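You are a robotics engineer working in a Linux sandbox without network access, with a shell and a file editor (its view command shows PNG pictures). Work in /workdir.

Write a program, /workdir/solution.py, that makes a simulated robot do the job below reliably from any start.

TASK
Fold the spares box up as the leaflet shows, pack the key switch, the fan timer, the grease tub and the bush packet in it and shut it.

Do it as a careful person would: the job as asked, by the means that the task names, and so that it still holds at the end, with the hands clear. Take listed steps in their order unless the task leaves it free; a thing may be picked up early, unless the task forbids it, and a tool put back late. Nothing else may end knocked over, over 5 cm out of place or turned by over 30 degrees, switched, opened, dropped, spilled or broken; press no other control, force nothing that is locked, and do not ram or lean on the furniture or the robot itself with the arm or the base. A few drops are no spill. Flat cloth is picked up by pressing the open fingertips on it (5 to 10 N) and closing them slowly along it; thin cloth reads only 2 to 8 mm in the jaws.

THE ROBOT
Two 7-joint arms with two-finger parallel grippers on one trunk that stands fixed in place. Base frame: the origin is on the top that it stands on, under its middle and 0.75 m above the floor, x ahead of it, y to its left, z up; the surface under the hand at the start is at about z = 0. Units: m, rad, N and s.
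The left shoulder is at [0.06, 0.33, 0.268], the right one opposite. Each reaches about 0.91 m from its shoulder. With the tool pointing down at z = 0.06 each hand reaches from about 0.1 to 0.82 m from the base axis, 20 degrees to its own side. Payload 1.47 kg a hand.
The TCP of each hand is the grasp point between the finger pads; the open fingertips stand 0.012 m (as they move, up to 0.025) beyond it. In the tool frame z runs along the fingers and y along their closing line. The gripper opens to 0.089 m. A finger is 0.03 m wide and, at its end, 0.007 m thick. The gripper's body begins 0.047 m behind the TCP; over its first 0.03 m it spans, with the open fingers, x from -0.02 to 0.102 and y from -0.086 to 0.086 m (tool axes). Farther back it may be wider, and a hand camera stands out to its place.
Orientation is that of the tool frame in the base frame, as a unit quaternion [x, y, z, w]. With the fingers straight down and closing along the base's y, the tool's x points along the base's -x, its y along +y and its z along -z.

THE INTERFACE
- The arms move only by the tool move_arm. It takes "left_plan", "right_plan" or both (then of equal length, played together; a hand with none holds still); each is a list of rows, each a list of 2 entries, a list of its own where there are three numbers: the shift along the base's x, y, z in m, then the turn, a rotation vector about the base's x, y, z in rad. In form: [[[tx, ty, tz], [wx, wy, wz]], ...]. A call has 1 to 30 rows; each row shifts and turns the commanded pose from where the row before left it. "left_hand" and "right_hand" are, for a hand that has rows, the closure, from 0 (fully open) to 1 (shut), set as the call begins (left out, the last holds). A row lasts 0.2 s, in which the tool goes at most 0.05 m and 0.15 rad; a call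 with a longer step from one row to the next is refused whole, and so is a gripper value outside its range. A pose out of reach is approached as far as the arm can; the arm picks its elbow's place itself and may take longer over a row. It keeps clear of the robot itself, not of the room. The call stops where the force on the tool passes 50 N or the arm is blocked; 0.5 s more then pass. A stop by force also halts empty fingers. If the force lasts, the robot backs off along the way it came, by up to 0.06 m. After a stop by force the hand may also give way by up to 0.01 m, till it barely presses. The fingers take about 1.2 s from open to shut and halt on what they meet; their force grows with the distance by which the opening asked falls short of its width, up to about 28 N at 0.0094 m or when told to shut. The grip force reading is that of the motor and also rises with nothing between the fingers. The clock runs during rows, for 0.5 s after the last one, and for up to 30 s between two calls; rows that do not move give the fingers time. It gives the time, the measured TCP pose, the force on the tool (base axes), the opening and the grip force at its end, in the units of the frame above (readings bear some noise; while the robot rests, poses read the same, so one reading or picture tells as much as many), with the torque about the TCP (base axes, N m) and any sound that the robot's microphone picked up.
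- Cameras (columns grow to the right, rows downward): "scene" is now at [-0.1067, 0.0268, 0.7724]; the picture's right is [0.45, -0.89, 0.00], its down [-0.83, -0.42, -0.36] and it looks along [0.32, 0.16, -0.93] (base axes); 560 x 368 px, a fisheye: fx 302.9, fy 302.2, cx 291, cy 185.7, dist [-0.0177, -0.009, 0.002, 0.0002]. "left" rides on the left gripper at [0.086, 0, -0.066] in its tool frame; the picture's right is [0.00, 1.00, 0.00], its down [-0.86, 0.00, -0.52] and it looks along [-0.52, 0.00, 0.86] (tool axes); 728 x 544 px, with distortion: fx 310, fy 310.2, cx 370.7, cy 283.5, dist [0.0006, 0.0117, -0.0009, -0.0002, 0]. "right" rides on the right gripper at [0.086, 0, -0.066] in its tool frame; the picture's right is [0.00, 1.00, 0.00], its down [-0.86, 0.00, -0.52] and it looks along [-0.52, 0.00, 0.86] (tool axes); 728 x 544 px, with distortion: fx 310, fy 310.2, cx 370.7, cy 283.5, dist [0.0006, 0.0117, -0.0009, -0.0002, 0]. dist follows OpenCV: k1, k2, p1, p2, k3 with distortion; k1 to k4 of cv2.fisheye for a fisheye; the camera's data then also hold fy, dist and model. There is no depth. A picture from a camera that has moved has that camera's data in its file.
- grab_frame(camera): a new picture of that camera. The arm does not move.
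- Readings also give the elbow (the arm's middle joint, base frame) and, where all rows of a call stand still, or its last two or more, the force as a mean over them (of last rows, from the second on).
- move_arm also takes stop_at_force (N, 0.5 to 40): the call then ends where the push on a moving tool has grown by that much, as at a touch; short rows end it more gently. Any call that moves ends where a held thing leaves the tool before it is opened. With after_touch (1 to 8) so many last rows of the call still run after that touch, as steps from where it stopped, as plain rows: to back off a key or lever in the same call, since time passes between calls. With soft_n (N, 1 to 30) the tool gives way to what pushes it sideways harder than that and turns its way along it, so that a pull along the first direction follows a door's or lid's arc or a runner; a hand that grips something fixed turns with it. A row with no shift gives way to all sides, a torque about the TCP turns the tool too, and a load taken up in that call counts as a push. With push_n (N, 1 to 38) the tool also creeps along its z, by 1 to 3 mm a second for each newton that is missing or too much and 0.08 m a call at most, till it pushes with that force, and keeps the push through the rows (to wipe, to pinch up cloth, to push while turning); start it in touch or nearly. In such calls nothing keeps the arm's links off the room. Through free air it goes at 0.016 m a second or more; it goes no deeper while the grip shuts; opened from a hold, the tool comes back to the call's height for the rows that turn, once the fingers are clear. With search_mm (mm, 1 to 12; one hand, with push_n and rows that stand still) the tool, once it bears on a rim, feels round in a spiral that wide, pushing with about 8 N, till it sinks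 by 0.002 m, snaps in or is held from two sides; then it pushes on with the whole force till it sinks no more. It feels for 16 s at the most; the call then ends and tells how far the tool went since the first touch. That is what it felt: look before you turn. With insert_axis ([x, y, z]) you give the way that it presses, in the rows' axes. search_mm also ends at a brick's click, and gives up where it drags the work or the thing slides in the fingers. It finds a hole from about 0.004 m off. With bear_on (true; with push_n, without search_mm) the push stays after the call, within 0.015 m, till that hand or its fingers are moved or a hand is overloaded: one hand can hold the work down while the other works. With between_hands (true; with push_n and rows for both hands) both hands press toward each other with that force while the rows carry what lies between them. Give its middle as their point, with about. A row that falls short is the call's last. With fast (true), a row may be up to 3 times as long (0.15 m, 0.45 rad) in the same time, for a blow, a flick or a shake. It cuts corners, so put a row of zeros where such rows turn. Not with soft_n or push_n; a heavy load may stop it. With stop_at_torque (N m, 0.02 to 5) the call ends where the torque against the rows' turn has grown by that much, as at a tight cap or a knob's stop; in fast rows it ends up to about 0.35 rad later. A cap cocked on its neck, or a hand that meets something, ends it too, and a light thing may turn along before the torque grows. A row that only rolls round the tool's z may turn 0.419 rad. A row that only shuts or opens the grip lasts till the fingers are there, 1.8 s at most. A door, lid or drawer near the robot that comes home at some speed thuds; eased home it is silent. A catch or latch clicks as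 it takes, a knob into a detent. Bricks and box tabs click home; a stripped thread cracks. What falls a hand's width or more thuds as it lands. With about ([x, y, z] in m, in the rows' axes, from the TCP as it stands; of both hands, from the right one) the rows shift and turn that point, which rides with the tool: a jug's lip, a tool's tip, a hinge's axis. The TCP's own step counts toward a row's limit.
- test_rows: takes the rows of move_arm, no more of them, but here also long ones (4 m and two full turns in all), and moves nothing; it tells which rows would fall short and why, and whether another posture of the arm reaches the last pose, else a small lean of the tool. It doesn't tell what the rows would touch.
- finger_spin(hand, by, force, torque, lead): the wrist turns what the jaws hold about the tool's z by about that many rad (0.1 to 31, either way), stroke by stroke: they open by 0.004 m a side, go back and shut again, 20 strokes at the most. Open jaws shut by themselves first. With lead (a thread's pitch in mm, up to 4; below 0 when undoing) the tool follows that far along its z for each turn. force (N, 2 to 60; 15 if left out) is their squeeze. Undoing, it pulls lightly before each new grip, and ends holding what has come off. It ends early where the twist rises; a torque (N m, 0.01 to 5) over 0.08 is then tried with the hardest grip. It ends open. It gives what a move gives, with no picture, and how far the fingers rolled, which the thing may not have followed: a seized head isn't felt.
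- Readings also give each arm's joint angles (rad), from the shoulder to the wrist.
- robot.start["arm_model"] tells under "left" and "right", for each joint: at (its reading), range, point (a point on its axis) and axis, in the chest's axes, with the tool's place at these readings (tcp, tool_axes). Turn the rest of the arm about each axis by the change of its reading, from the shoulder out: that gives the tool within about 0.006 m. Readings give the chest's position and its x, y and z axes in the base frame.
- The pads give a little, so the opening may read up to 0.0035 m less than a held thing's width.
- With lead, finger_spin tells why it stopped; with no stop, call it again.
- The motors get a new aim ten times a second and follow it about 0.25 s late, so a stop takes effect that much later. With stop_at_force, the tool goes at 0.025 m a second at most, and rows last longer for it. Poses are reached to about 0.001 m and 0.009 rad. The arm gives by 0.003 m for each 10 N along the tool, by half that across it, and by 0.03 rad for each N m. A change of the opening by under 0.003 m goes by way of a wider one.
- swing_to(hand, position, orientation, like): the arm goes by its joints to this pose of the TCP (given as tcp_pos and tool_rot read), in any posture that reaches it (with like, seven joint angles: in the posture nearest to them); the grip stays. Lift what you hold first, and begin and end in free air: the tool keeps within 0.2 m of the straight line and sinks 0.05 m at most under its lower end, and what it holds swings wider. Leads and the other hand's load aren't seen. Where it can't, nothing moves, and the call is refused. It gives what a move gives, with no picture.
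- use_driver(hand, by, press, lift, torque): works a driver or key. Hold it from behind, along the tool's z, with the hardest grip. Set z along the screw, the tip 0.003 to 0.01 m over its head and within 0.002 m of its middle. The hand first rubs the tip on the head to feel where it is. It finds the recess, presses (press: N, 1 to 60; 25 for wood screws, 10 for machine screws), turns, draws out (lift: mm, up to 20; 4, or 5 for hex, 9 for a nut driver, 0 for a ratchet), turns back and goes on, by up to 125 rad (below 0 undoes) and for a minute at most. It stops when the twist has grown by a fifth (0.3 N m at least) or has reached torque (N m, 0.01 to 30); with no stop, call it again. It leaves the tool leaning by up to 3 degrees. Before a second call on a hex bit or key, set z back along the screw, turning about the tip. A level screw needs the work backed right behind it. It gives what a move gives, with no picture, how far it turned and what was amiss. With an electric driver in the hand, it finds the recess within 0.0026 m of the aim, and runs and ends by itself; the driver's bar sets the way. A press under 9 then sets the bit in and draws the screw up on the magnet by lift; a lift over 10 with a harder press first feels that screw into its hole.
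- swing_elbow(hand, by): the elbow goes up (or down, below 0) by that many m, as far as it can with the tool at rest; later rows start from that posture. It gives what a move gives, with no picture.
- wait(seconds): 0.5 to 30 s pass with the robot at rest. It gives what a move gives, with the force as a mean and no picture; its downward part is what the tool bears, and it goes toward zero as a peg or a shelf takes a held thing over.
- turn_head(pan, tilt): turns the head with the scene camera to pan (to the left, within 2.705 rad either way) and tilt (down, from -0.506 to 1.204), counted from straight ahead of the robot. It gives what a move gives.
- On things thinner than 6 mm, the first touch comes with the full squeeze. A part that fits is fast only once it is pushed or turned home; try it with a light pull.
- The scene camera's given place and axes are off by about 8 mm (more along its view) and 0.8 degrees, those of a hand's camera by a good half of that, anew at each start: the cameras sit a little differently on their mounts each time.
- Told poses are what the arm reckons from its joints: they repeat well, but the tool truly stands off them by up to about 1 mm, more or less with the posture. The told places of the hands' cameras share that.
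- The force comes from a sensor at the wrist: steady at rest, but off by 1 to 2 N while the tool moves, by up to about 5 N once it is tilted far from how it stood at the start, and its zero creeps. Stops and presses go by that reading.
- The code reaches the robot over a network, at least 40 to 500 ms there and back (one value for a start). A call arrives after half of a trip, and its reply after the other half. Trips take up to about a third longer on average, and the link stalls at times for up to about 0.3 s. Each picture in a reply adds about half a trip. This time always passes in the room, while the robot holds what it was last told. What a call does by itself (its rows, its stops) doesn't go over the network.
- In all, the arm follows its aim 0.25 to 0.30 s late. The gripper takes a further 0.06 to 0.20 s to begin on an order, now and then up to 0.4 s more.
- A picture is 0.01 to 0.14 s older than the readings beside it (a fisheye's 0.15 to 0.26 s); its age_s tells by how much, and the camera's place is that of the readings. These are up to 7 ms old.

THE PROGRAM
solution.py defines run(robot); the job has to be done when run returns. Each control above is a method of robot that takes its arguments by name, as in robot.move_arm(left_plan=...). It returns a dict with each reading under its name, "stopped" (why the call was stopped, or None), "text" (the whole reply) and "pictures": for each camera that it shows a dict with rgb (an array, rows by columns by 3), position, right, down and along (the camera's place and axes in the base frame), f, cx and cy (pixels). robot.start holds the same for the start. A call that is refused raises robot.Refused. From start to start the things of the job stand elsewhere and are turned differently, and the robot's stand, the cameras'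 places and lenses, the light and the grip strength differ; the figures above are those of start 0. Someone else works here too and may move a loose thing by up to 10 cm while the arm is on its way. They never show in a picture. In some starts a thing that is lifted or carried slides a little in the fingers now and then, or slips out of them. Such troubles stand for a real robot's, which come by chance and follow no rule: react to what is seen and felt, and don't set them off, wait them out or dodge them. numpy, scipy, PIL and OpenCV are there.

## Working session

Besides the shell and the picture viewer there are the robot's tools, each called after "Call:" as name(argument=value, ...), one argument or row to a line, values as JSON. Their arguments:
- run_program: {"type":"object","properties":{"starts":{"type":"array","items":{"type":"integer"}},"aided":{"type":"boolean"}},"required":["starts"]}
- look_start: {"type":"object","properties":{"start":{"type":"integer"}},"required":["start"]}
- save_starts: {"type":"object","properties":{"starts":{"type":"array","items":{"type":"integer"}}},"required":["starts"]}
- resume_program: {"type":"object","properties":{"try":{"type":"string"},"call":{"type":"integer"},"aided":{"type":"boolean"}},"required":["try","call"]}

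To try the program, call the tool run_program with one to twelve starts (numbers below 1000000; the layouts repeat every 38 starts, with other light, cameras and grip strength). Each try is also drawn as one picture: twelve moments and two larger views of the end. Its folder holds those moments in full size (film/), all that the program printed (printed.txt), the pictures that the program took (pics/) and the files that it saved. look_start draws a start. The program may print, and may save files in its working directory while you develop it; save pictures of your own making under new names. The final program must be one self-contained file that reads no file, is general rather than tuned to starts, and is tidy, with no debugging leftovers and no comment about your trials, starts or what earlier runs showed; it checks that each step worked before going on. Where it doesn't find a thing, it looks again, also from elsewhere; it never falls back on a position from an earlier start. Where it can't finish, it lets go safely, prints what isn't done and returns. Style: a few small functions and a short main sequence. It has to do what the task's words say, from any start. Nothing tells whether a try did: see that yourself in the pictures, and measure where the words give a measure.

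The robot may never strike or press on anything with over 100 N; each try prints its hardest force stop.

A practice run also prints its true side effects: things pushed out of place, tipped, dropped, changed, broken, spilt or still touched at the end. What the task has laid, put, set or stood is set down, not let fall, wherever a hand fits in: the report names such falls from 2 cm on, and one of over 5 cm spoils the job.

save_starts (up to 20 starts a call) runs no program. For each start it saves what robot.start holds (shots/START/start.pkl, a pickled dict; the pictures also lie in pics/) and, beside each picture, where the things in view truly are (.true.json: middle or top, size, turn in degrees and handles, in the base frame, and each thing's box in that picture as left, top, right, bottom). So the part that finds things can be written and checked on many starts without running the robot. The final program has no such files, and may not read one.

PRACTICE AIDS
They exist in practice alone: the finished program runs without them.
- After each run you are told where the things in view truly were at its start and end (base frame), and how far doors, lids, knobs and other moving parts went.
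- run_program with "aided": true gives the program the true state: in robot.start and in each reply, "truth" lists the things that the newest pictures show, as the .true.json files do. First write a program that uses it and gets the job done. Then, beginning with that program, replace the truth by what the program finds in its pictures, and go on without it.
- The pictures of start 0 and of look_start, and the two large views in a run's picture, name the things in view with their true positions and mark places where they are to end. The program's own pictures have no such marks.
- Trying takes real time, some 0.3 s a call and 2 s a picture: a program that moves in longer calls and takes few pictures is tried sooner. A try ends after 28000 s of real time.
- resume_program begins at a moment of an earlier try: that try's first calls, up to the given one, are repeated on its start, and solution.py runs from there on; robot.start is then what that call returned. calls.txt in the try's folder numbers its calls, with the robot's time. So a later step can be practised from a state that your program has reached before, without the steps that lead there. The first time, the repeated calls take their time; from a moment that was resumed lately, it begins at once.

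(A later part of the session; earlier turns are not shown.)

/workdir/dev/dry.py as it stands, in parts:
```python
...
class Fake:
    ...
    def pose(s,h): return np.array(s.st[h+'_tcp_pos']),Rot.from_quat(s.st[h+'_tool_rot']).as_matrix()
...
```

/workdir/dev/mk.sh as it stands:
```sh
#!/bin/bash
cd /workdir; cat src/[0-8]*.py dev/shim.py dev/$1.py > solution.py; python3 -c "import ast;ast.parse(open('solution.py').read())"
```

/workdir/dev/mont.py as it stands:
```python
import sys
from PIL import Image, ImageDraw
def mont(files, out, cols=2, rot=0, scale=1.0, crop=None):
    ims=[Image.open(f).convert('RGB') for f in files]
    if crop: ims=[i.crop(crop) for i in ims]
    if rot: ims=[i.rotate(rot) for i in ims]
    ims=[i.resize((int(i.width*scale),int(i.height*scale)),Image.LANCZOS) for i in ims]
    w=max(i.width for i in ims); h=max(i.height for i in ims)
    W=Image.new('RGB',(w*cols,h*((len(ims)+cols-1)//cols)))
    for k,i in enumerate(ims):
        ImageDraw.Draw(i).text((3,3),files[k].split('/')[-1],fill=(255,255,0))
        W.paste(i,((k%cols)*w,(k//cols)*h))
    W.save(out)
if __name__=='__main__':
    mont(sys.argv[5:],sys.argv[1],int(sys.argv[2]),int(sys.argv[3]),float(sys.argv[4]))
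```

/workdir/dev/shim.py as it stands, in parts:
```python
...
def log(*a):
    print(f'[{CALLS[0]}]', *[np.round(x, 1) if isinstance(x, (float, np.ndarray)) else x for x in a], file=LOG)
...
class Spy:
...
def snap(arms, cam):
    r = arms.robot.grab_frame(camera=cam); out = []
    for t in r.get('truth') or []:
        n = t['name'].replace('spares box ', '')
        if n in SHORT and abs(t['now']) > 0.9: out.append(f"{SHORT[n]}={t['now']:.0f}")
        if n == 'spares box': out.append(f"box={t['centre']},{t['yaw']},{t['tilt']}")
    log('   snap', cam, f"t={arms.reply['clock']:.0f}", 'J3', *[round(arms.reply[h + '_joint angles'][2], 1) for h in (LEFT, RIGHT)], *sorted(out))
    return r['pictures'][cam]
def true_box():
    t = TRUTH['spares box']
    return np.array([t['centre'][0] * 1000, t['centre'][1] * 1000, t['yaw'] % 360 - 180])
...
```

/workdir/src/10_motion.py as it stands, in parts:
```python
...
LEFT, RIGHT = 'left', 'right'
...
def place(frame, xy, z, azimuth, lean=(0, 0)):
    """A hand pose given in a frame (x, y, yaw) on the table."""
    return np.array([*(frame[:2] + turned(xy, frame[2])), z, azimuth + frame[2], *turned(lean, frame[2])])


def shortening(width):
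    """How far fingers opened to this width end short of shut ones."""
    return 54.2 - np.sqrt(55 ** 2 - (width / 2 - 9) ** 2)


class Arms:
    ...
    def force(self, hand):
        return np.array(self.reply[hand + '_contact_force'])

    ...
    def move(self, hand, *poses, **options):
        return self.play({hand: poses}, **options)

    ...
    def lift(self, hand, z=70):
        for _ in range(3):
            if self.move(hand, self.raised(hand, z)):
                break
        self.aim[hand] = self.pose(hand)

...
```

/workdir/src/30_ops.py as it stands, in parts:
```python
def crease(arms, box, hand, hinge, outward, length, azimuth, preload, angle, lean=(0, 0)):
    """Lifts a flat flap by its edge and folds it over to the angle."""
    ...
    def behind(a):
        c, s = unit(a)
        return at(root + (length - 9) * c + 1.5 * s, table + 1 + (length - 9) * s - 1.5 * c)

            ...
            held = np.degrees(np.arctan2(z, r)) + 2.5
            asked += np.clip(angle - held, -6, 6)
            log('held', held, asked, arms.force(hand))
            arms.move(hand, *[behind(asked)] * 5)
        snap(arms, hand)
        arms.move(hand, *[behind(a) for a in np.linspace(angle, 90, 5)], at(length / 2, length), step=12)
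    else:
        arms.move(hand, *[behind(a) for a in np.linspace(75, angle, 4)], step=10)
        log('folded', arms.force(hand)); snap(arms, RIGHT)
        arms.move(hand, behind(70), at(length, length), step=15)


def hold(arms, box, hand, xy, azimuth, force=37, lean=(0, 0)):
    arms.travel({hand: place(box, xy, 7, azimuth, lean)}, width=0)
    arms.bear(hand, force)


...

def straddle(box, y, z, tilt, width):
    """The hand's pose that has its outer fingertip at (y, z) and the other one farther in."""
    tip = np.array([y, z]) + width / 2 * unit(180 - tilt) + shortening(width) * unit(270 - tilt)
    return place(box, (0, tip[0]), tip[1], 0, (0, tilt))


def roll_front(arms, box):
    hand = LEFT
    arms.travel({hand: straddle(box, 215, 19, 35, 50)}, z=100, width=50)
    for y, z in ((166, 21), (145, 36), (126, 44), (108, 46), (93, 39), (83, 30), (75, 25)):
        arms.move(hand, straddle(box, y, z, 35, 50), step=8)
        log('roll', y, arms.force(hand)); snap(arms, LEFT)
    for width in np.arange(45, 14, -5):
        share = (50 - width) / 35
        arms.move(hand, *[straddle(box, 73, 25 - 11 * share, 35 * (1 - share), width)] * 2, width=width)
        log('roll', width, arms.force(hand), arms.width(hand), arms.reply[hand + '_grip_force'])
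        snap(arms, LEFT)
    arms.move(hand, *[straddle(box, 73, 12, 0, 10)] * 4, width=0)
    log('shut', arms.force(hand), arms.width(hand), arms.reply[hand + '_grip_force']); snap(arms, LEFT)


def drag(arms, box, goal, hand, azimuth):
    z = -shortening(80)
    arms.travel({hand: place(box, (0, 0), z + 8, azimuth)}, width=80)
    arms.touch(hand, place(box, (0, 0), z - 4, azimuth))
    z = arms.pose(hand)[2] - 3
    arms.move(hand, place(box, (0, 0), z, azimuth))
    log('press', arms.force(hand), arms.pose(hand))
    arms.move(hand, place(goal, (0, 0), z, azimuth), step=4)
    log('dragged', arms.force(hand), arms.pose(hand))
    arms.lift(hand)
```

```bash
cd /workdir && cat runs/023_start2/log.txt | cut -c1-170
```

```text
[20] edge 0.5 1.6 5.0 7.5
[21] lifted [8.9 1.7 4.7]
[22] held 137.8 153.0 [4.2 0.5 5.4]
[23] held 141.9 158.1 [3.4 2.1 8.5]
[24] held 144.3 160.9 [ 3.1  2.9 11.1]
[25] held 146.1 161.8 [ 2.5  3.6 12.3]
[27]    snap left t=49 J3 0.2 0.3 BEf=-26 FEf=-26 Sf=146 box=[0.294, -0.189, 0.001],179.0,0
[30]    snap left t=52 J3 0.1 0.3 BEf=-10 FEf=-10 Sf=84 box=[0.294, -0.189, 0.001],179.0,0
[45] edge 0.5 -0.4 8.3 4.6
[46] lifted [-20.5  -5.8  17.9]
[47] held 142.0 152.0 [-5.6 -3.1  8.3]
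[48] held 147.3 151.6 [-5.9 -4.4 10.9]
[49] held 148.1 150.5 [-5.1 -4.   9.9]
[50] held 147.8 149.7 [-3.5 -3.3  8.4]
[52]    snap right t=93 J3 -0.4 -1.4 BEf=-10 BEn=-22 FEf=-10 FEn=-22 Sf=84 Sn=144 box=[0.297, -0.194, 0.002],179.0,0
[55]    snap right t=96 J3 -0.4 -1.0 BEf=-10 BEn=-9 FEf=-10 FEn=-9 Sf=84 Sn=84 box=[0.297, -0.194, 0.002],179.0,0
[64] pinch 2.9 [ 0.1  0.2 -0.2]
[68]    snap right t=124 J3 -0.4 -0.9 BEf=-9 BEn=145 FEn=-9 Sf=84 Sn=90 box=[0.297, -0.194, 0.002],179.0,0
[71]    snap right t=127 J3 -0.4 -0.8 BEf=-9 BEn=82 FEn=-9 Sn=90 box=[0.297, -0.194, 0.002],179.0,0
[76] pinch 2.9 [-0.1  0.4 -0.2]
[80]    snap right t=145 J3 -0.4 -0.9 BEf=145 BEn=81 FEf=-9 Sf=90 box=[0.297, -0.194, 0.002],179.0,0
[83]    snap right t=148 J3 -0.4 -0.8 BEf=82 BEn=81 FEf=-9 Sf=90 box=[0.297, -0.194, 0.002],179.0,0
[90] pinch 2.9 [0.2 0.3 0. ]
[94]    snap left t=169 J3 -0.4 -1.0 BEf=81 BEn=81 FEf=148 Sf=90 Sn=84 box=[0.297, -0.193, 0.002],179.0,0
[97]    snap left t=172 J3 -0.5 -1.0 BEf=81 BEn=81 FEf=83 FEn=-9 Sf=90 box=[0.296, -0.193, 0.002],179.0,0
[102] pinch 2.9 [-0.1  0.  -0.2]
[106]    snap left t=191 J3 -0.3 -1.0 BEf=81 BEn=81 FEf=83 FEn=144 Sf=85 Sn=90 box=[0.297, -0.193, 0.002],179.0,0
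[109]    snap left t=194 J3 -0.4 -1.0 BEf=81 BEn=81 FEf=83 FEn=81 Sn=90 box=[0.297, -0.193, 0.002],179.0,0
[114]    snap left t=200 J3 -0.5 -0.8 BEf=81 BEn=81 FEf=83 FEn=81 Sf=85 Sn=85 box=[0.297, -0.193, 0.002],179.0,0
[123] edge 0.2 4.9 3.8 6.8
[124] lifted [0.6 2.8 1.1]
[125] folded [0.5 1.7 0.9]
[126]    snap right t=221 J3 -0.5 -1.5 BEf=81 BEn=81 FEf=89 FEn=88 FW=85 IW=7 Sf=83 Sn=82 WT=9 box=[0.299, -0.192, 0.001],179.0,0
[128]    snap right t=224 J3 -0.5 -1.5 BEf=81 BEn=81 FEf=83 FEn=81 FW=40 IW=1 Sf=83 Sn=82 WT=2 box=[0.299, -0.192, 0.001],179.0,0
[131] roll 166 [-0.1  1.1 -0.3]
[132]    snap left t=231 J3 -1.9 -1.5 BEf=81 BEn=81 FEf=83 FEn=81 FW=53 IW=1 Sf=83 Sn=82 WT=3 box=[0.299, -0.192, 0.001],179.0,0
[133] roll 145 [ 0.3  1.3 -0.7]
[134]    snap left t=233 J3 -1.9 -1.5 BEf=81 BEn=81 FEf=86 FEn=85 FW=70 IW=2 Sf=82 Sn=80 WT=4 box=[0.299, -0.192, 0.001],179.0,0
[135] roll 126 [-0.4  1.6 -1. ]
[136]    snap left t=234 J3 -1.9 -1.5 BEf=81 BEn=81 FEf=88 FEn=88 FW=83 IW=3 Sf=82 Sn=80 WT=5 box=[0.299, -0.192, 0.001],179.0,0
[137] roll 108 [-0.5  2.4 -0.7]
[138]    snap left t=236 J3 -1.9 -1.5 BEf=81 BEn=81 FEf=91 FEn=91 FW=91 IW=6 Sf=82 Sn=80 WT=8 box=[0.299, -0.192, 0.001],179.0,0
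[139] roll 93 [-0.5  3.1  5.3]
[140]    snap left t=237 J3 -2.0 -1.5 BEf=81 BEn=81 FEf=109 FEn=106 FW=93 IW=12 Sf=82 Sn=80 WT=21 box=[0.299, -0.192, 0.001],179.0,0
[141] roll 83 [0.2 2.4 6.2]
[142]    snap left t=240 J3 -1.8 -1.5 BEf=81 BEn=81 FEf=110 FEn=106 FW=93 IW=12 Sf=82 Sn=80 WT=27 box=[0.3, -0.192, 0.001],179.0,0
[143] roll 75 [-0.2  1.5  6.1]
[144]    snap left t=242 J3 -1.8 -1.5 BEf=81 BEn=81 FEf=110 FEn=105 FW=93 IW=12 Sf=82 Sn=80 WT=36 box=[0.3, -0.192, 0.001],179.0,0
[145] roll 45 [0.1 5.7 8.5] 48.4 3.2
[146]    snap left t=244 J3 -1.8 -1.5 BEf=81 BEn=81 FEf=116 FEn=109 FW=93 IW=11 Sf=81 Sn=80 WT=43 box=[0.3, -0.192, 0.001],179.0,0
[147] roll 40 [-0.3  4.8  9.6] 44.4 4.6
[148]    snap left t=245 J3 -1.8 -1.5 BEf=81 BEn=81 FEf=117 FEn=110 FW=93 IW=10 Sf=81 Sn=79 WT=49 box=[0.3, -0.192, 0.001],179.0,0
[149] roll 35 [-0.3  9.3 11. ] 39.2 3.9
[150]    snap left t=246 J3 -1.8 -1.5 BEf=81 BEn=81 FEf=120 FEn=113 FW=94 IW=4 Sf=81 Sn=79 WT=37 box=[0.3, -0.192, 0.001],179.0,0
[151] roll 30 [-0.6  8.6 11.7] 34.8 5.6
[152]    snap left t=248 J3 -1.8 -1.5 BEf=81 BEn=81 FEf=122 FEn=121 FW=94 IW=6 Sf=79 Sn=79 WT=43 box=[0.3, -0.192, 0.001],179.0,0
[153] roll 25 [ 0.   8.5 14.3] 31.2 7.0
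[154]    snap left t=249 J3 -1.8 -1.5 BEf=81 BEn=81 FEf=123 FEn=128 FW=95 IW=8 Sf=78 Sn=79 WT=47 box=[0.3, -0.192, 0.001],179.0,0
[155] roll 20 [ 0.6  4.3 15.5] 31.2 15.6
[156]    snap left t=250 J3 -1.8 -1.5 BEf=81 BEn=81 FEf=126 FEn=139 FW=97 IW=6 Sf=75 Sn=78 WT=52 box=[0.3, -0.192, 0.001],179.0,0
[157]   > stopped in row 2 (left hand): the held thing left the tool; the commanded pose is now the measured one
[157] roll 15 [-0.4  2.4  3.1] 31.2 16.1
[158]    snap left t=252 J3 -1.6 -1.5 BEf=81 BEn=81 FEf=116 FEn=124 FW=96 IW=8 Sf=74 Sn=78 WT=52 box=[0.3, -0.192, 0.001],179.0,0
[159]   > stopped in row 3 (left hand): the held thing left the tool; the commanded pose is now the measured one
[159] shut [0.5 1.  1.3] 33.2 16.0
[160]    snap left t=253 J3 -1.5 -1.5 BEf=81 BEn=81 FEf=104 FEn=102 FW=90 IW=6 Sf=81 Sn=82 WT=63 box=[0.3, -0.192, 0.001],180.0,0
[163]    snap right t=255 J3 -1.5 -1.5 BEf=81 BEn=81 FEf=92 FEn=91 FW=87 IW=3 Sf=81 Sn=82 WT=44 box=[0.3, -0.192, 0.001],180.0,0
[164]    snap left t=255 J3 -1.5 -1.5 BEf=81 BEn=81 FEf=94 FEn=93 FW=89 IW=3 Sf=81 Sn=82 WT=44 box=[0.3, -0.192, 0.001],180.0,0
```

```bash
cd /workdir && P=runs/023_start2/pics; ls $P | grep png | tail -18 | tr '\n' ' '; F=($(ls $P/*left.png | tail -16)); python3 dev/mont.py /tmp/m.png 3 0 0.75 ${F[3]} ${F[4]} ${F[6]} ${F[8]} ${F[10]} ${F[15]}
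```

```text
157_right.png 162_left.png 164_left.png 166_left.png 168_left.png 170_left.png 173_left.png 175_left.png 177_left.png 179_left.png 181_left.png 183_left.png 185_left.png 187_left.png 189_left.png 192_left.png 195_right.png 196_left.png 
```

View /tmp/m.png

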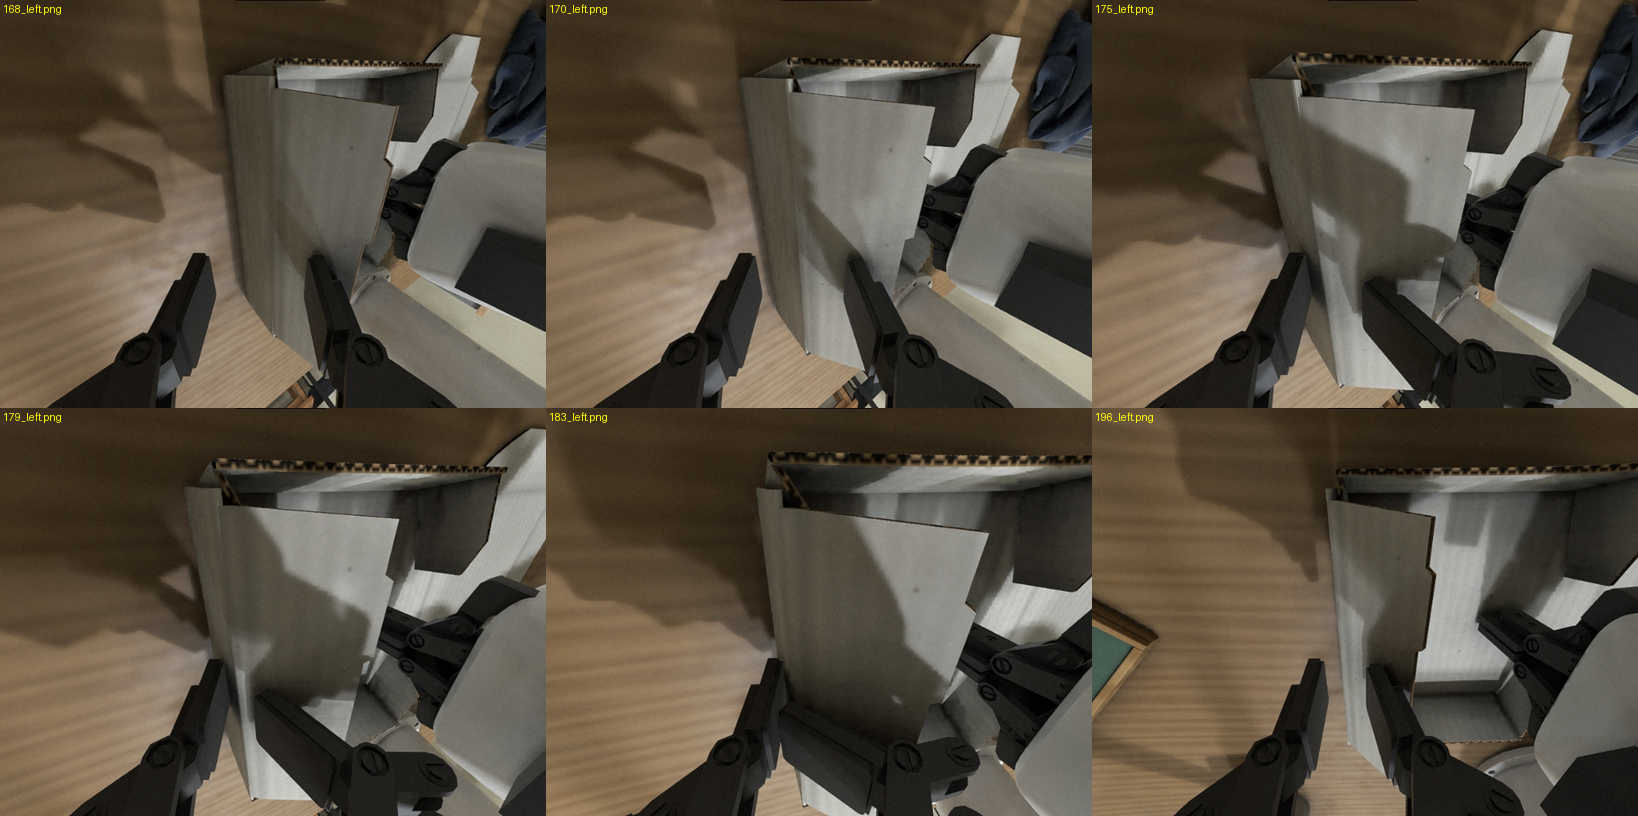

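```bash
cd /workdir
python3 - <<'E'
s=open('src/30_ops.py').read()
a=s.index('def straddle'); b=s.index('def drag')
s=s[:a]+'''def roll_front(arms, box):
    hand = LEFT

    def at(y, z):
        return place(box, (0, y), z, 90)

    for y, z in ((88, 84), (72, 82), (59, 73), (45, 62), (20, 56), (20, 45), (23, 33), (33, 22), (42, 18), (48, 17), (51, 17), (54, 17)):
        arms.move(hand, at(y, z), step=6)
        log('roll', y, z, arms.force(hand), arms.pose(hand)); snap(arms, LEFT)
    arms.move(hand, at(35, 20), at(35, 90)); snap(arms, LEFT)


'''+s[b:]
s=s.replace('''        log('folded', arms.force(hand)); snap(arms, RIGHT)
        arms.move(hand, behind(70), at(length, length), step=15)
''','''        log('folded', arms.force(hand))
''')
open('src/30_ops.py','w').write(s)
E
cat > dev/e9.py <<'E'

def run(robot):
    arms = Arms(Spy(robot, 114)); A = np.array
    box = A([297, -193, -1.])
    hold(arms, box, RIGHT, (0, -56), 0, 28, lean=(0, -22))
    crease(arms, box, LEFT, A([0, 71.5]), 90, 95.5, 90, 6.5, 90)
    snap(arms, RIGHT); box = true_box()
    roll_front(arms, box)
    arms.lift(RIGHT); snap(arms, RIGHT); snap(arms, LEFT)
E
bash dev/mk.sh e9; python3 dev/dry.py 2 297 -193 -1 2>&1 | tail
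```

```text
call 1 {'j7L': -5} [451. 328. 237.] [ 296. -258.   29.] ['run:289', 'hold:194']
call 2 {'j7L': -5} [451. 328. 237.] [ 296. -258.   29.] ['run:289', 'hold:194']
call 3 {'j7L': -5} [451. 328. 237.] [ 296. -258.   29.] ['run:289', 'hold:195']
call 4 {'j7L': -5} [322.  45. 115.] [ 296. -258.   29.] ['run:290', 'crease:157']
calls 42 clock 46.000000000000014
```

Call:
resume_program(
  try="023_start2",
  call=114,
  aided=true,
)

```text
start 2: the program ran to its end; ended at 242 s after 41 calls; force stops 0; side effects: none; picture: runs/024_start2/film.png
truly, at the start (base frame, m): spares box middle [0.274, -0.196, 0.002], turned 178.0 degrees; key switch middle [0.286, 0.229, 0.022], turned -137.0 degrees; spares box inside top [0.274, -0.197, 0.003], turned 178.0 degrees; fan timer middle [0.358, 0.173, 0.024], turned -137.0 degrees; grease tub middle [0.291, 0.105, 0.022], turned -137.0 degrees; bush packet middle [0.218, 0.159, 0.019], turned -47.0 degrees; spares tray middle [0.294, 0.168, 0.007], turned -137.0 degrees; fan vane middle [0.442, -0.05, 0.655], turned 0.0 degrees; spares box inner wall middle [0.28, -0.05, 0.002], turned to 0.0 degrees (shut 90.0, open 0.0); spares box wall top middle [0.279, -0.075, 0.002], turned to -0.0 degrees (shut 90.0, open 0.0); fan vane middle [0.442, -0.12, 0.655], turned 0.0 degrees; spares box front wall middle [0.278, -0.101, 0.002], turned to -0.0 degrees (shut 90.0, open 0.0); fan vane middle [0.442, 0.02, 0.655], turned 0.0 degrees; spares box left front ear middle [0.387, -0.104, 0.002], turned to -0.0 degrees (shut 90.0, open 0.0); rim cap middle [0.442, 0.09, 0.645], turned -90.0 degrees; fan vane middle [0.442, -0.19, 0.655], turned 0.0 degrees
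truly, at the end (base frame, m): spares box middle [0.298, -0.189, 0.002], turned 180.0 degrees; key switch middle [0.286, 0.229, 0.022], turned -137.0 degrees; spares box inside top [0.298, -0.191, 0.003], turned 180.0 degrees; fan timer middle [0.358, 0.173, 0.024], turned -137.0 degrees; grease tub middle [0.291, 0.105, 0.022], turned -137.0 degrees; bush packet middle [0.218, 0.159, 0.019], turned -47.0 degrees; spares box inner wall middle [0.299, -0.107, 0.056], turned to 61.3 degrees (shut 90.0, open 0.0); spares box right back ear middle [0.234, -0.26, 0.026], turned to 81.3 degrees (shut 90.0, open 0.0); spares box left back ear middle [0.361, -0.262, 0.026], turned to 81.3 degrees (shut 90.0, open 0.0); spares box back wall middle [0.297, -0.283, 0.002], turned to 0.2 degrees (shut 90.0, open 0.0); spares box wall top middle [0.299, -0.089, 0.04], turned to 32.5 degrees (shut 90.0, open 0.0); spares box front wall middle [0.299, -0.103, 0.019], turned to 51.9 degrees (shut 90.0, open 0.0); spares box left front ear middle [0.359, -0.118, 0.026], turned to 83.3 degrees (shut 90.0, open 0.0); spares box right front ear middle [0.238, -0.117, 0.027], turned to 83.0 degrees (shut 90.0, open 0.0); spares box right side middle [0.209, -0.188, 0.024], turned to 84.4 degrees (shut 90.0, open 0.0); spares box left side middle [0.386, -0.19, 0.024], turned to 84.9 degrees (shut 90.0, open 0.0)
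truly, parts that move: spares box inner wall turns from 90 (shut) to 0 (open) degrees: 0 at the start, 0 to 118.2 on the way, 61.3 at the end; spares box wall top turns from 90 (shut) to 0 (open) degrees: -0 at the start, -0 to 59.6 on the way, 32.5 at the end; spares box front wall turns from 90 (shut) to 0 (open) degrees: -0 at the start, -0 to 92.2 on the way, 51.9 at the end; spares box left front ear turns from 90 (shut) to 0 (open) degrees: -0 at the start, -26.3 to 147.7 on the way, 83.3 at the end; spares box back wall turns from 90 (shut) to 0 (open) degrees: 0 at the start, -0.1 to 0.3 on the way, 0.2 at the end; spares box left side turns from 90 (shut) to 0 (open) degrees: 0.2 at the start, 0.2 to 145.7 on the way, 84.9 at the end; spares box right side turns from 90 (shut) to 0 (open) degrees: 0.1 at the start, 0.1 to 144.6 on the way, 84.4 at the end; spares box left back ear turns from 90 (shut) to 0 (open) degrees: 0.2 at the start, -26.2 to 144.7 on the way, 81.3 at the end
```

```bash
cd /workdir && cat runs/024_start2/log.txt | cut -c1-170
```

```text
[123] edge 0.6 1.4 9.5 3.0
[124] lifted [0.5 3.6 2.7]
[125] folded [0.6 1.7 0.2]
[126]    snap right t=223 J3 -0.5 -1.7 BEf=81 BEn=81 FEf=87 FEn=87 FW=77 IW=7 Sf=83 Sn=82 WT=20 box=[0.298, -0.191, 0.001],179.0,0
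[127] roll 88 84 [-0.4  1.5  1. ] [ 299.1 -103.3   84.9   89.     0.1    0.4]
[128]    snap left t=224 J3 -0.5 -1.7 BEf=81 BEn=81 FEf=88 FEn=87 FW=79 IW=6 Sf=83 Sn=82 WT=19 box=[0.299, -0.191, 0.001],179.0,0
[129] roll 72 82 [0.8 1.9 1.2] [ 299.3 -118.5   82.3   89.2    0.1    0.4]
[130]    snap left t=225 J3 -0.5 -1.7 BEf=81 BEn=81 FEf=91 FEn=91 FW=90 IW=6 Sf=83 Sn=82 WT=19 box=[0.299, -0.191, 0.001],179.0,0
[131] roll 59 73 [-0.6  3.2  2.9] [ 298.8 -131.6   74.2   89.     0.1    0.4]
[132]    snap left t=227 J3 -0.4 -1.7 BEf=81 BEn=81 FEf=103 FEn=101 FW=92 IW=12 Sf=83 Sn=82 WT=34 box=[0.299, -0.191, 0.001],179.0,0
[133] roll 45 62 [-0.1  3.7  2.9] [ 298.8 -145.6   63.    89.1    0.1    0.2]
[134]    snap left t=228 J3 -0.4 -1.7 BEf=81 BEn=81 FEf=107 FEn=104 FW=92 IW=12 Sf=83 Sn=82 WT=57 box=[0.299, -0.191, 0.001],179.0,0
[135] roll 20 56 [0.  2.9 3.8] [ 298.3 -171.    58.2   89.     0.     0.3]
[136]    snap left t=230 J3 -0.4 -1.7 BEf=81 BEn=81 FEf=103 FEn=103 FW=92 IW=22 Sf=83 Sn=83 WT=58 box=[0.299, -0.19, 0.001],179.0,0
[137] roll 20 45 [-1.6  4.6  9.7] [ 298.5 -171.7   50.6   89.1    0.     0.3]
[138]    snap left t=232 J3 -0.4 -1.7 BEf=81 BEn=81 FEf=102 FEn=102 FW=92 IW=38 Sf=83 Sn=83 WT=52 box=[0.299, -0.19, 0.001],179.0,0
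[139] roll 23 33 [-2.  3. 15.] [ 299.1 -171.2   43.    89.    -0.2    0.5]
[140]    snap left t=233 J3 -0.4 -1.7 BEf=81 BEn=81 FEf=97 FEn=97 FW=91 IW=68 Sf=84 Sn=84 WT=41 box=[0.299, -0.19, 0.001],179.0,0
[141] roll 33 22 [ 0.6 -1.4  3.9] [ 298.8 -161.3   25.8   89.    -0.1    0.7]
[142]    snap left t=234 J3 -0.4 -1.7 BEf=81 BEn=81 FEf=89 FEn=89 FW=87 IW=84 Sf=86 Sn=86 WT=58 box=[0.299, -0.19, 0.001],179.0,0
[143] roll 42 18 [ 1.2 -6.8  0.7] [ 298.3 -155.1   20.9   88.9   -0.2    1.2]
[144]    snap left t=236 J3 -0.4 -1.7 BEf=81 BEn=81 FEf=89 FEn=89 FW=88 IW=96 Sf=86 Sn=86 WT=58 box=[0.299, -0.19, 0.001],179.0,0
[145] roll 48 17 [ 1.2 -7.2 -1.7] [ 298.1 -149.    18.3   88.7   -0.2    1.2]
[146]    snap left t=237 J3 -0.4 -1.7 BEf=81 BEn=81 FEf=89 FEn=89 FW=89 IW=106 Sf=87 Sn=87 WT=58 box=[0.298, -0.189, 0.001],180.0,0
[147] roll 51 17 [ 1.2 -7.4 -2.2] [ 297.7 -145.3   17.7   88.9   -0.1    1.1]
[148]    snap left t=238 J3 -0.4 -1.7 BEf=81 BEn=81 FEf=90 FEn=90 FW=90 IW=111 Sf=87 Sn=87 WT=59 box=[0.298, -0.189, 0.001],180.0,0
[149] roll 54 17 [ 0.  -4.6 -2.2] [ 297.6 -140.8   17.3   88.9    0.1    0.9]
[150]    snap left t=239 J3 -0.4 -1.7 BEf=81 BEn=81 FEf=90 FEn=90 FW=90 IW=118 Sf=88 Sn=88 WT=60 box=[0.298, -0.189, 0.001],180.0,0
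[152]    snap left t=240 J3 -0.5 -1.7 BEf=81 BEn=81 FEf=83 FEn=83 FW=52 IW=61 Sf=85 Sn=84 WT=32 box=[0.298, -0.189, 0.001],180.0,0
[154]    snap right t=242 J3 -0.5 -1.5 BEf=81 BEn=81 FEf=83 FEn=83 FW=52 IW=61 Sf=85 Sn=84 WT=32 box=[0.298, -0.189, 0.002],180.0,0
[155]    snap left t=242 J3 -0.5 -1.5 BEf=81 BEn=81 FEf=83 FEn=83 FW=52 IW=61 Sf=85 Sn=84 WT=32 box=[0.298, -0.189, 0.002],180.0,0
```

```bash
cd /workdir && grep -n "OUT" -A8 dev/layouts.py | head -30; cat > dev/e9.py <<'E'

def run(robot):
    arms = Arms(Spy(robot, 142)); A = np.array
    box = A([298, -190, 0.]); hand = LEFT
    def at(y, z): return place(box, (0, y), z, 90)
    arms.aim[LEFT] = at(33, 22)
    for y, z in ((40, 24), (46, 26), (51, 25), (53, 21), (54, 17), (55, 13), (55, 9), (55, 5)):
        arms.move(hand, at(y, z), step=6)
        log('roll', y, z, arms.force(hand), arms.pose(hand)); snap(arms, LEFT)
    arms.move(hand, at(35, 10), at(35, 90)); snap(arms, LEFT)
    arms.lift(RIGHT); snap(arms, RIGHT); snap(arms, LEFT)
E
bash dev/mk.sh e9
```

```text
8:OUT=np.array(HALF+[(-u,v) for u,v in HALF[::-1]])/1000
9-def rot(a): a=np.radians(a); return np.array([[np.cos(a),-np.sin(a)],[np.sin(a),np.cos(a)]])
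10-if __name__=='__main__':
11-    S=230; tiles=[]
12-    for n in range(38):
13-        T=things(n); im=np.full((int(.8*S),int(1.5*S),3),255,np.uint8)
14-        P=lambda p: np.round(np.stack([(0.8-np.asarray(p)[...,1])*S,(0.68-np.asarray(p)[...,0])*S],-1)).astype(np.int32)
15-        def rect(t,c):
16-            s=np.array(t['size'][:2])/2; q=np.array([[1,1],[1,-1],[-1,-1],[-1,1]])*s@rot(t['yaw']).T+t['centre'][:2]
--
20:            if k=='spares box': cv2.fillPoly(im,[P(OUT@rot(t['yaw']).T+t['centre'][:2])],(200,200,200)); rect(t,(0,0,0))
21-            elif 'spares box' not in k and 'size' in t and 'centre' in t and t['centre'][2]<0.3: rect(t,(0,140,0) if 'tray' in k else (200,0,0))
22-        for c,r in (((.06,.33),.063),((.06,-.33),.063),((0,0),.03)): cv2.circle(im,tuple(P(c).tolist()),int(r*S),(0,0,200),1)
23-        cv2.putText(im,str(n),(3,14),0,0.5,(0,0,0)); cv2.rectangle(im,(0,0),(im.shape[1]-1,im.shape[0]-1),(0,0,0))
24-        tiles.append(im)
25-    tiles+= [tiles[0]*0]*2
26-    cv2.imwrite('/tmp/m.png',np.vstack([np.hstack(tiles[i:i+5]) for i in range(0,40,5)]))
```

Call:
resume_program(
  try="024_start2",
  call=142,
  aided=true,
)

```text
start 2: the program ran to its end; ended at 247 s after 21 calls; force stops 0; side effects: none; picture: runs/025_start2/film.png
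truly, at the start (base frame, m): spares box middle [0.274, -0.196, 0.002], turned 178.0 degrees; key switch middle [0.286, 0.229, 0.022], turned -137.0 degrees; spares box inside top [0.274, -0.197, 0.003], turned 178.0 degrees; fan timer middle [0.358, 0.173, 0.024], turned -137.0 degrees; grease tub middle [0.291, 0.105, 0.022], turned -137.0 degrees; bush packet middle [0.218, 0.159, 0.019], turned -47.0 degrees; spares tray middle [0.294, 0.168, 0.007], turned -137.0 degrees; fan vane middle [0.442, -0.05, 0.655], turned 0.0 degrees; spares box inner wall middle [0.28, -0.05, 0.002], turned to 0.0 degrees (shut 90.0, open 0.0); spares box wall top middle [0.279, -0.075, 0.002], turned to -0.0 degrees (shut 90.0, open 0.0); fan vane middle [0.442, -0.12, 0.655], turned 0.0 degrees; spares box front wall middle [0.278, -0.101, 0.002], turned to -0.0 degrees (shut 90.0, open 0.0); fan vane middle [0.442, 0.02, 0.655], turned 0.0 degrees; spares box left front ear middle [0.387, -0.104, 0.002], turned to -0.0 degrees (shut 90.0, open 0.0); rim cap middle [0.442, 0.09, 0.645], turned -90.0 degrees; fan vane middle [0.442, -0.19, 0.655], turned 0.0 degrees
truly, at the end (base frame, m): spares box middle [0.298, -0.189, 0.002], turned 179.0 degrees; key switch middle [0.286, 0.229, 0.022], turned -137.0 degrees; spares box inside top [0.298, -0.191, 0.003], turned 179.0 degrees; fan timer middle [0.358, 0.173, 0.024], turned -137.0 degrees; grease tub middle [0.291, 0.105, 0.022], turned -137.0 degrees; bush packet middle [0.218, 0.159, 0.019], turned -47.0 degrees; spares box inner wall middle [0.299, -0.109, 0.054], turned to 66.5 degrees (shut 90.0, open 0.0); spares box right back ear middle [0.234, -0.26, 0.026], turned to 81.3 degrees (shut 90.0, open 0.0); spares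 box back wall middle [0.297, -0.283, 0.002], turned to 0.2 degrees (shut 90.0, open 0.0); spares box left back ear middle [0.361, -0.262, 0.026], turned to 81.3 degrees (shut 90.0, open 0.0); spares box wall top middle [0.299, -0.089, 0.04], turned to 34.2 degrees (shut 90.0, open 0.0); spares box front wall middle [0.299, -0.103, 0.019], turned to 51.9 degrees (shut 90.0, open 0.0); spares box right front ear middle [0.239, -0.117, 0.027], turned to 83.0 degrees (shut 90.0, open 0.0); spares box left front ear middle [0.359, -0.118, 0.026], turned to 83.3 degrees (shut 90.0, open 0.0); spares box right side middle [0.21, -0.188, 0.024], turned to 84.4 degrees (shut 90.0, open 0.0); spares box left side middle [0.387, -0.19, 0.024], turned to 84.9 degrees (shut 90.0, open 0.0)
truly, parts that move: spares box inner wall turns from 90 (shut) to 0 (open) degrees: 0 at the start, 0 to 117.8 on the way, 66.5 at the end; spares box wall top turns from 90 (shut) to 0 (open) degrees: -0 at the start, -0 to 62.9 on the way, 34.2 at the end; spares box front wall turns from 90 (shut) to 0 (open) degrees: -0 at the start, -0 to 92.2 on the way, 51.9 at the end; spares box left front ear turns from 90 (shut) to 0 (open) degrees: -0 at the start, -0 to 107 on the way, 83.3 at the end; spares box right side turns from 90 (shut) to 0 (open) degrees: 84.7 at the start, 81.5 to 87.9 on the way, 84.4 at the end; spares box right back ear turns from 90 (shut) to 0 (open) degrees: 81.4 at the start, 81.3 to 81.4 on the way, 81.3 at the end; spares box right front ear turns from 90 (shut) to 0 (open) degrees: 81.2 at the start, 81.1 to 103.8 on the way, 83 at the end; spares box back wall turns from 90 (shut) to 0 (open) degrees: -0 at the start, -0 to 0.4 on the way, 0.2 at the end
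```

```bash
cd /workdir && cat runs/025_start2/log.txt | cut -c1-170
```

```text
[143] roll 40 24 [ 0.5 -5.8  0.3] [ 297.4 -156.3   25.9   88.9   -0.1    1.1]
[144]    snap left t=236 J3 -0.4 -1.7 BEf=81 BEn=81 FEf=89 FEn=89 FW=88 IW=90 Sf=86 Sn=86 WT=58 box=[0.299, -0.19, 0.001],179.0,0
[145] roll 46 26 [ 0.3 -7.2 -0.4] [ 296.8 -151.    28.2   88.9   -0.1    1.2]
[146]    snap left t=237 J3 -0.4 -1.7 BEf=81 BEn=81 FEf=89 FEn=89 FW=88 IW=96 Sf=86 Sn=86 WT=57 box=[0.299, -0.19, 0.001],179.0,0
[147] roll 51 25 [ 0.3 -8.7 -0.1] [ 296.6 -147.3   27.5   88.7   -0.1    1.4]
[148]    snap left t=238 J3 -0.4 -1.7 BEf=81 BEn=81 FEf=89 FEn=89 FW=89 IW=103 Sf=87 Sn=87 WT=57 box=[0.299, -0.189, 0.001],179.0,0
[149] roll 53 21 [-1.1 -5.6  5.3] [ 296.7 -144.9   26.2   88.9    0.1    1.2]
[150]    snap left t=239 J3 -0.4 -1.7 BEf=81 BEn=81 FEf=90 FEn=90 FW=89 IW=108 Sf=87 Sn=87 WT=59 box=[0.299, -0.189, 0.001],179.0,0
[151] roll 54 17 [-0.7 -5.1  4. ] [ 297.3 -143.1   22.    88.9   -0.1    1.1]
[152]    snap left t=240 J3 -0.4 -1.7 BEf=81 BEn=81 FEf=90 FEn=90 FW=90 IW=111 Sf=88 Sn=88 WT=62 box=[0.299, -0.189, 0.001],179.0,0
[153] roll 55 13 [ 0.  -3.6  2. ] [ 297.7 -140.6   15.7   88.9    0.1    0.9]
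[154]    snap left t=241 J3 -0.4 -1.7 BEf=81 BEn=81 FEf=90 FEn=90 FW=90 IW=116 Sf=88 Sn=88 WT=63 box=[0.299, -0.189, 0.001],179.0,0
[155] roll 55 9 [-0.2 -4.1  2.2] [ 297.5 -140.4   11.8   88.9    0.     0.8]
[156]    snap left t=242 J3 -0.4 -1.7 BEf=81 BEn=81 FEf=90 FEn=90 FW=90 IW=117 Sf=88 Sn=88 WT=62 box=[0.299, -0.189, 0.001],179.0,0
[157] roll 55 5 [-0.3 -3.7  2.3] [ 297.9 -140.4    7.7   88.9    0.     0.8]
[158]    snap left t=243 J3 -0.4 -1.7 BEf=81 BEn=81 FEf=90 FEn=90 FW=90 IW=118 Sf=88 Sn=88 WT=61 box=[0.299, -0.189, 0.001],179.0,0
[160]    snap left t=245 J3 -0.4 -1.7 BEf=81 BEn=81 FEf=83 FEn=83 FW=52 IW=66 Sf=85 Sn=84 WT=34 box=[0.299, -0.189, 0.001],179.0,0
[162]    snap right t=246 J3 -0.4 -1.5 BEf=81 BEn=81 FEf=83 FEn=83 FW=52 IW=66 Sf=85 Sn=84 WT=34 box=[0.298, -0.189, 0.002],179.0,0
[163]    snap left t=246 J3 -0.4 -1.5 BEf=81 BEn=81 FEf=83 FEn=83 FW=52 IW=66 Sf=85 Sn=84 WT=34 box=[0.298, -0.189, 0.002],179.0,0
```

```bash
cd /workdir && head -8 dev/layouts.py; cat > dev/e9.py <<'E'

def run(robot):
    arms = Arms(Spy(robot, 134)); A = np.array
    box = A([298, -190.5, -0.5]); hand = LEFT
    def at(y, z): return place(box, (0, y), z, 90)
    arms.aim[LEFT] = at(45, 62)
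    for y, z, n in ((47, 52, 1), (50, 44, 1), (50, 36, 20), (45, 46, 1), (20, 50, 1), (20, 42, 1), (23, 33, 1), (33, 24, 1), (42, 22, 1), (49, 20, 1), (53, 16, 1), (55, 10, 1), (55, 5, 1)):
        arms.move(hand, *[at(y, z)] * n, step=6)
        log('roll', y, z, arms.force(hand), arms.pose(hand)); snap(arms, LEFT)
    arms.move(hand, at(35, 10), at(35, 90)); snap(arms, LEFT)
    arms.lift(RIGHT); snap(arms, RIGHT); snap(arms, LEFT)
E
bash dev/mk.sh e9
```

```text
import json, glob, numpy as np, cv2
def things(n):
    T={}
    for f in sorted(glob.glob(f'/workdir/shots/{n}/pics/*.true.json')):
        for t in json.load(open(f))['things']: T.setdefault(t['name'],t)
    return T
HALF=[(0,-167),(30,-167),(32,-170),(61,-170),(63,-167),(81,-167),(84,-117),(88,-117),(89,-127),(119,-127),(129,-107),(131,-69),(131,69),(129,100),(119,120.5),(89,120.5),(84,122),(105,128),(118,150),(118,227),(82,241),(76,248),(65,284.5),(0,284.5)]
OUT=np.array(HALF+[(-u,v) for u,v in HALF[::-1]])/1000
```

Call:
resume_program(
  try="024_start2",
  call=134,
  aided=true,
)

```text
start 2: the program ran to its end; ended at 252 s after 31 calls; force stops 0; side effects: none; picture: runs/026_start2/film.png
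truly, at the start (base frame, m): spares box middle [0.274, -0.196, 0.002], turned 178.0 degrees; key switch middle [0.286, 0.229, 0.022], turned -137.0 degrees; spares box inside top [0.274, -0.197, 0.003], turned 178.0 degrees; fan timer middle [0.358, 0.173, 0.024], turned -137.0 degrees; grease tub middle [0.291, 0.105, 0.022], turned -137.0 degrees; bush packet middle [0.218, 0.159, 0.019], turned -47.0 degrees; spares tray middle [0.294, 0.168, 0.007], turned -137.0 degrees; fan vane middle [0.442, -0.05, 0.655], turned 0.0 degrees; spares box inner wall middle [0.28, -0.05, 0.002], turned to 0.0 degrees (shut 90.0, open 0.0); spares box wall top middle [0.279, -0.075, 0.002], turned to -0.0 degrees (shut 90.0, open 0.0); fan vane middle [0.442, -0.12, 0.655], turned 0.0 degrees; spares box front wall middle [0.278, -0.101, 0.002], turned to -0.0 degrees (shut 90.0, open 0.0); fan vane middle [0.442, 0.02, 0.655], turned 0.0 degrees; spares box left front ear middle [0.387, -0.104, 0.002], turned to -0.0 degrees (shut 90.0, open 0.0); rim cap middle [0.442, 0.09, 0.645], turned -90.0 degrees; fan vane middle [0.442, -0.19, 0.655], turned 0.0 degrees
truly, at the end (base frame, m): spares box middle [0.298, -0.189, 0.002], turned 179.0 degrees; key switch middle [0.286, 0.229, 0.022], turned -137.0 degrees; spares box inside top [0.298, -0.19, 0.003], turned 179.0 degrees; fan timer middle [0.358, 0.173, 0.024], turned -137.0 degrees; grease tub middle [0.291, 0.105, 0.022], turned -137.0 degrees; bush packet middle [0.218, 0.159, 0.019], turned -47.0 degrees; spares box inner wall middle [0.299, -0.108, 0.057], turned to 33.2 degrees (shut 90.0, open 0.0); spares box right back ear middle [0.233, -0.26, 0.026], turned to 81.3 degrees (shut 90.0, open 0.0); spares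 box back wall middle [0.297, -0.283, 0.002], turned to 0.3 degrees (shut 90.0, open 0.0); spares box left back ear middle [0.36, -0.261, 0.026], turned to 81.3 degrees (shut 90.0, open 0.0); spares box wall top middle [0.299, -0.09, 0.04], turned to 56.8 degrees (shut 90.0, open 0.0); spares box front wall middle [0.299, -0.103, 0.019], turned to 50.9 degrees (shut 90.0, open 0.0); spares box left front ear middle [0.359, -0.118, 0.026], turned to 83.1 degrees (shut 90.0, open 0.0); spares box right front ear middle [0.238, -0.116, 0.027], turned to 82.8 degrees (shut 90.0, open 0.0); spares box right side middle [0.209, -0.188, 0.024], turned to 84.5 degrees (shut 90.0, open 0.0); spares box left side middle [0.386, -0.189, 0.024], turned to 84.9 degrees (shut 90.0, open 0.0)
truly, parts that move: spares box inner wall turns from 90 (shut) to 0 (open) degrees: 0 at the start, 0 to 61.5 on the way, 33.2 at the end; spares box wall top turns from 90 (shut) to 0 (open) degrees: -0 at the start, -0 to 97.8 on the way, 56.8 at the end; spares box front wall turns from 90 (shut) to 0 (open) degrees: -0 at the start, -0 to 92.2 on the way, 50.9 at the end; spares box left front ear turns from 90 (shut) to 0 (open) degrees: -0 at the start, -0 to 107 on the way, 83.1 at the end; spares box right side turns from 90 (shut) to 0 (open) degrees: 84.7 at the start, 81.5 to 90.2 on the way, 84.5 at the end; spares box right back ear turns from 90 (shut) to 0 (open) degrees: 81.4 at the start, 81.3 to 81.4 on the way, 81.3 at the end; spares box right front ear turns from 90 (shut) to 0 (open) degrees: 81.2 at the start, 81.1 to 104.4 on the way, 82.8 at the end; spares box back wall turns from 90 (shut) to 0 (open) degrees: -0 at the start, -0 to 0.4 on the way, 0.3 at the end
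```

```bash
cd /workdir && cat runs/026_start2/log.txt | cut -c1-170 | sed 's/BEf=.. BEn=.. //; s/J3 [-.0-9]* [-.0-9]* //'
```

```text
[135] roll 47 52 [ 0.  -0.2  5.9] [ 298.7 -147.4   56.6   89.    -0.1    1.1]
[136]    snap left t=230 FEf=104 FEn=104 FW=92 IW=20 Sf=83 Sn=83 WT=60 box=[0.299, -0.19, 0.001],179.0,0
[137] roll 50 44 [-0.8 -0.9  7.6] [ 298.7 -144.8   50.5   88.9   -0.1    0.9]
[138]    snap left t=231 FEf=98 FEn=97 FW=88 IW=17 Sf=86 Sn=86 WT=75 box=[0.299, -0.19, 0.001],179.0,0
[139] roll 50 36 [-1.2 -0.7 12.2] [ 298.9 -146.7   44.6   88.9   -0.2    0.9]
[140]    snap left t=236 FEf=90 FEn=90 FW=90 IW=15 Sf=90 Sn=90 WT=98 box=[0.299, -0.19, 0.001],179.0,0
[141] roll 45 46 [0.9 1.1 3.6] [ 298.8 -146.8   48.3   89.     0.1    0.4]
[142]    snap left t=237 FEf=90 FEn=90 FW=89 IW=9 Sf=89 Sn=89 WT=86 box=[0.299, -0.19, 0.001],179.0,0
[143] roll 20 50 [0.4 0.5 0.9] [ 298.4 -171.1   50.    89.     0.1    0.4]
[144]    snap left t=239 FEf=90 FEn=90 FW=90 IW=9 Sf=89 Sn=89 WT=80 box=[0.299, -0.19, 0.001],179.0,0
[145] roll 20 42 [0.1 0.5 1.9] [ 298.4 -171.5   42.8   89.     0.2    0.3]
[146]    snap left t=240 FEf=90 FEn=90 FW=89 IW=11 Sf=89 Sn=89 WT=90 box=[0.299, -0.19, 0.001],179.0,0
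[147] roll 23 33 [ 0.4 -1.2  3.4] [ 298.4 -169.5   34.6   89.     0.     0.6]
[148]    snap left t=242 FEf=90 FEn=90 FW=89 IW=17 Sf=90 Sn=90 WT=98 box=[0.299, -0.19, 0.001],179.0,0
[149] roll 33 24 [ 0.9 -5.3  1.8] [ 298.2 -162.    26.7   88.9   -0.1    0.9]
[150]    snap left t=243 FEf=90 FEn=90 FW=89 IW=37 Sf=90 Sn=90 WT=98 box=[0.299, -0.19, 0.001],179.0,0
[151] roll 42 22 [ 0.3 -6.3 -0.4] [ 297.6 -152.6   22.5   88.9    0.     1. ]
[152]    snap left t=244 FEf=90 FEn=90 FW=88 IW=56 Sf=90 Sn=90 WT=98 box=[0.299, -0.19, 0.001],179.0,0
[153] roll 49 20 [-0.6 -9.6  1.7] [ 297.  -149.1   23.4   88.7   -0.1    1.5]
[154]    snap left t=246 FEf=90 FEn=90 FW=89 IW=61 Sf=90 Sn=90 WT=97 box=[0.299, -0.189, 0.001],179.0,0
[155] roll 53 16 [ -0.3 -12.3   5.5] [ 297.3 -148.4   23.5   88.5   -0.2    1.7]
[156]    snap left t=247 FEf=90 FEn=90 FW=89 IW=61 Sf=90 Sn=90 WT=97 box=[0.299, -0.188, 0.001],179.0,0
[157] roll 55 10 [ -1.9 -12.4  14.1] [ 297.5 -148.4   22.7   88.6   -0.2    1.9]
[158]    snap left t=248 FEf=90 FEn=90 FW=89 IW=61 Sf=90 Sn=90 WT=97 box=[0.299, -0.188, 0.001],179.0,0
[159] roll 55 5 [ -2.  -12.3  16.2] [ 298.1 -150.    18.9   88.5   -0.4    2. ]
[160]    snap left t=249 FEf=90 FEn=90 FW=89 IW=62 Sf=90 Sn=90 WT=97 box=[0.299, -0.188, 0.001],179.0,0
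[162]    snap left t=250 FEf=83 FEn=83 FW=51 IW=33 Sf=85 Sn=84 WT=57 box=[0.299, -0.188, 0.001],179.0,0
[164]    snap right t=252 FEf=83 FEn=83 FW=51 IW=33 Sf=85 Sn=84 WT=57 box=[0.298, -0.189, 0.002],179.0,0
[165]    snap left t=252 FEf=83 FEn=83 FW=51 IW=33 Sf=85 Sn=84 WT=57 box=[0.298, -0.189, 0.002],179.0,0
```

```bash
cd /workdir && cat > dev/e9.py <<'E'

def run(robot):
    arms = Arms(Spy(robot, 134)); A = np.array
    box = A([298, -190.5, -0.5]); hand = LEFT
    def at(y, z, az=90): return place(box, (0, y), z, az)
    def tell(*a): log(*a, arms.force(hand), arms.pose(hand)[:3], arms.width(hand), arms.reply['left_grip_force']); snap(arms, LEFT)
    arms.aim[LEFT] = at(45, 62)
    for y, z, az in ((47, 52, 90), (52, 42, 90), (45, 49, 90), (36, 49, 0)):
        arms.move(hand, at(y, z, az), step=6); tell('roll', y, z)
    def jaws(inner, z, width): 
        arms.move(hand, *[at(inner + width / 2, z - shortening(width), 0)] * 2, width=width, step=6); tell('jaws', inner, z, width)
    for inner, z, width in ((36, 49, 14), (36, 49, 28), (35, 49, 43), (35, 40, 43), (38, 31, 38), (43, 24, 33), (48, 18, 28), (53, 14, 22)):
        jaws(inner, z, width)
    for z in (14, 14, 8, 2):
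        arms.move(hand, *[at(67, z, 0)] * 4, width=0); tell('pinch', z)
    arms.move(hand, *[at(67, 10, 0)] * 4, width=36); tell('open')
    arms.lift(LEFT, 90)
    arms.lift(RIGHT); snap(arms, RIGHT); snap(arms, LEFT)
E
bash dev/mk.sh e9
```

```text
(no output)
```

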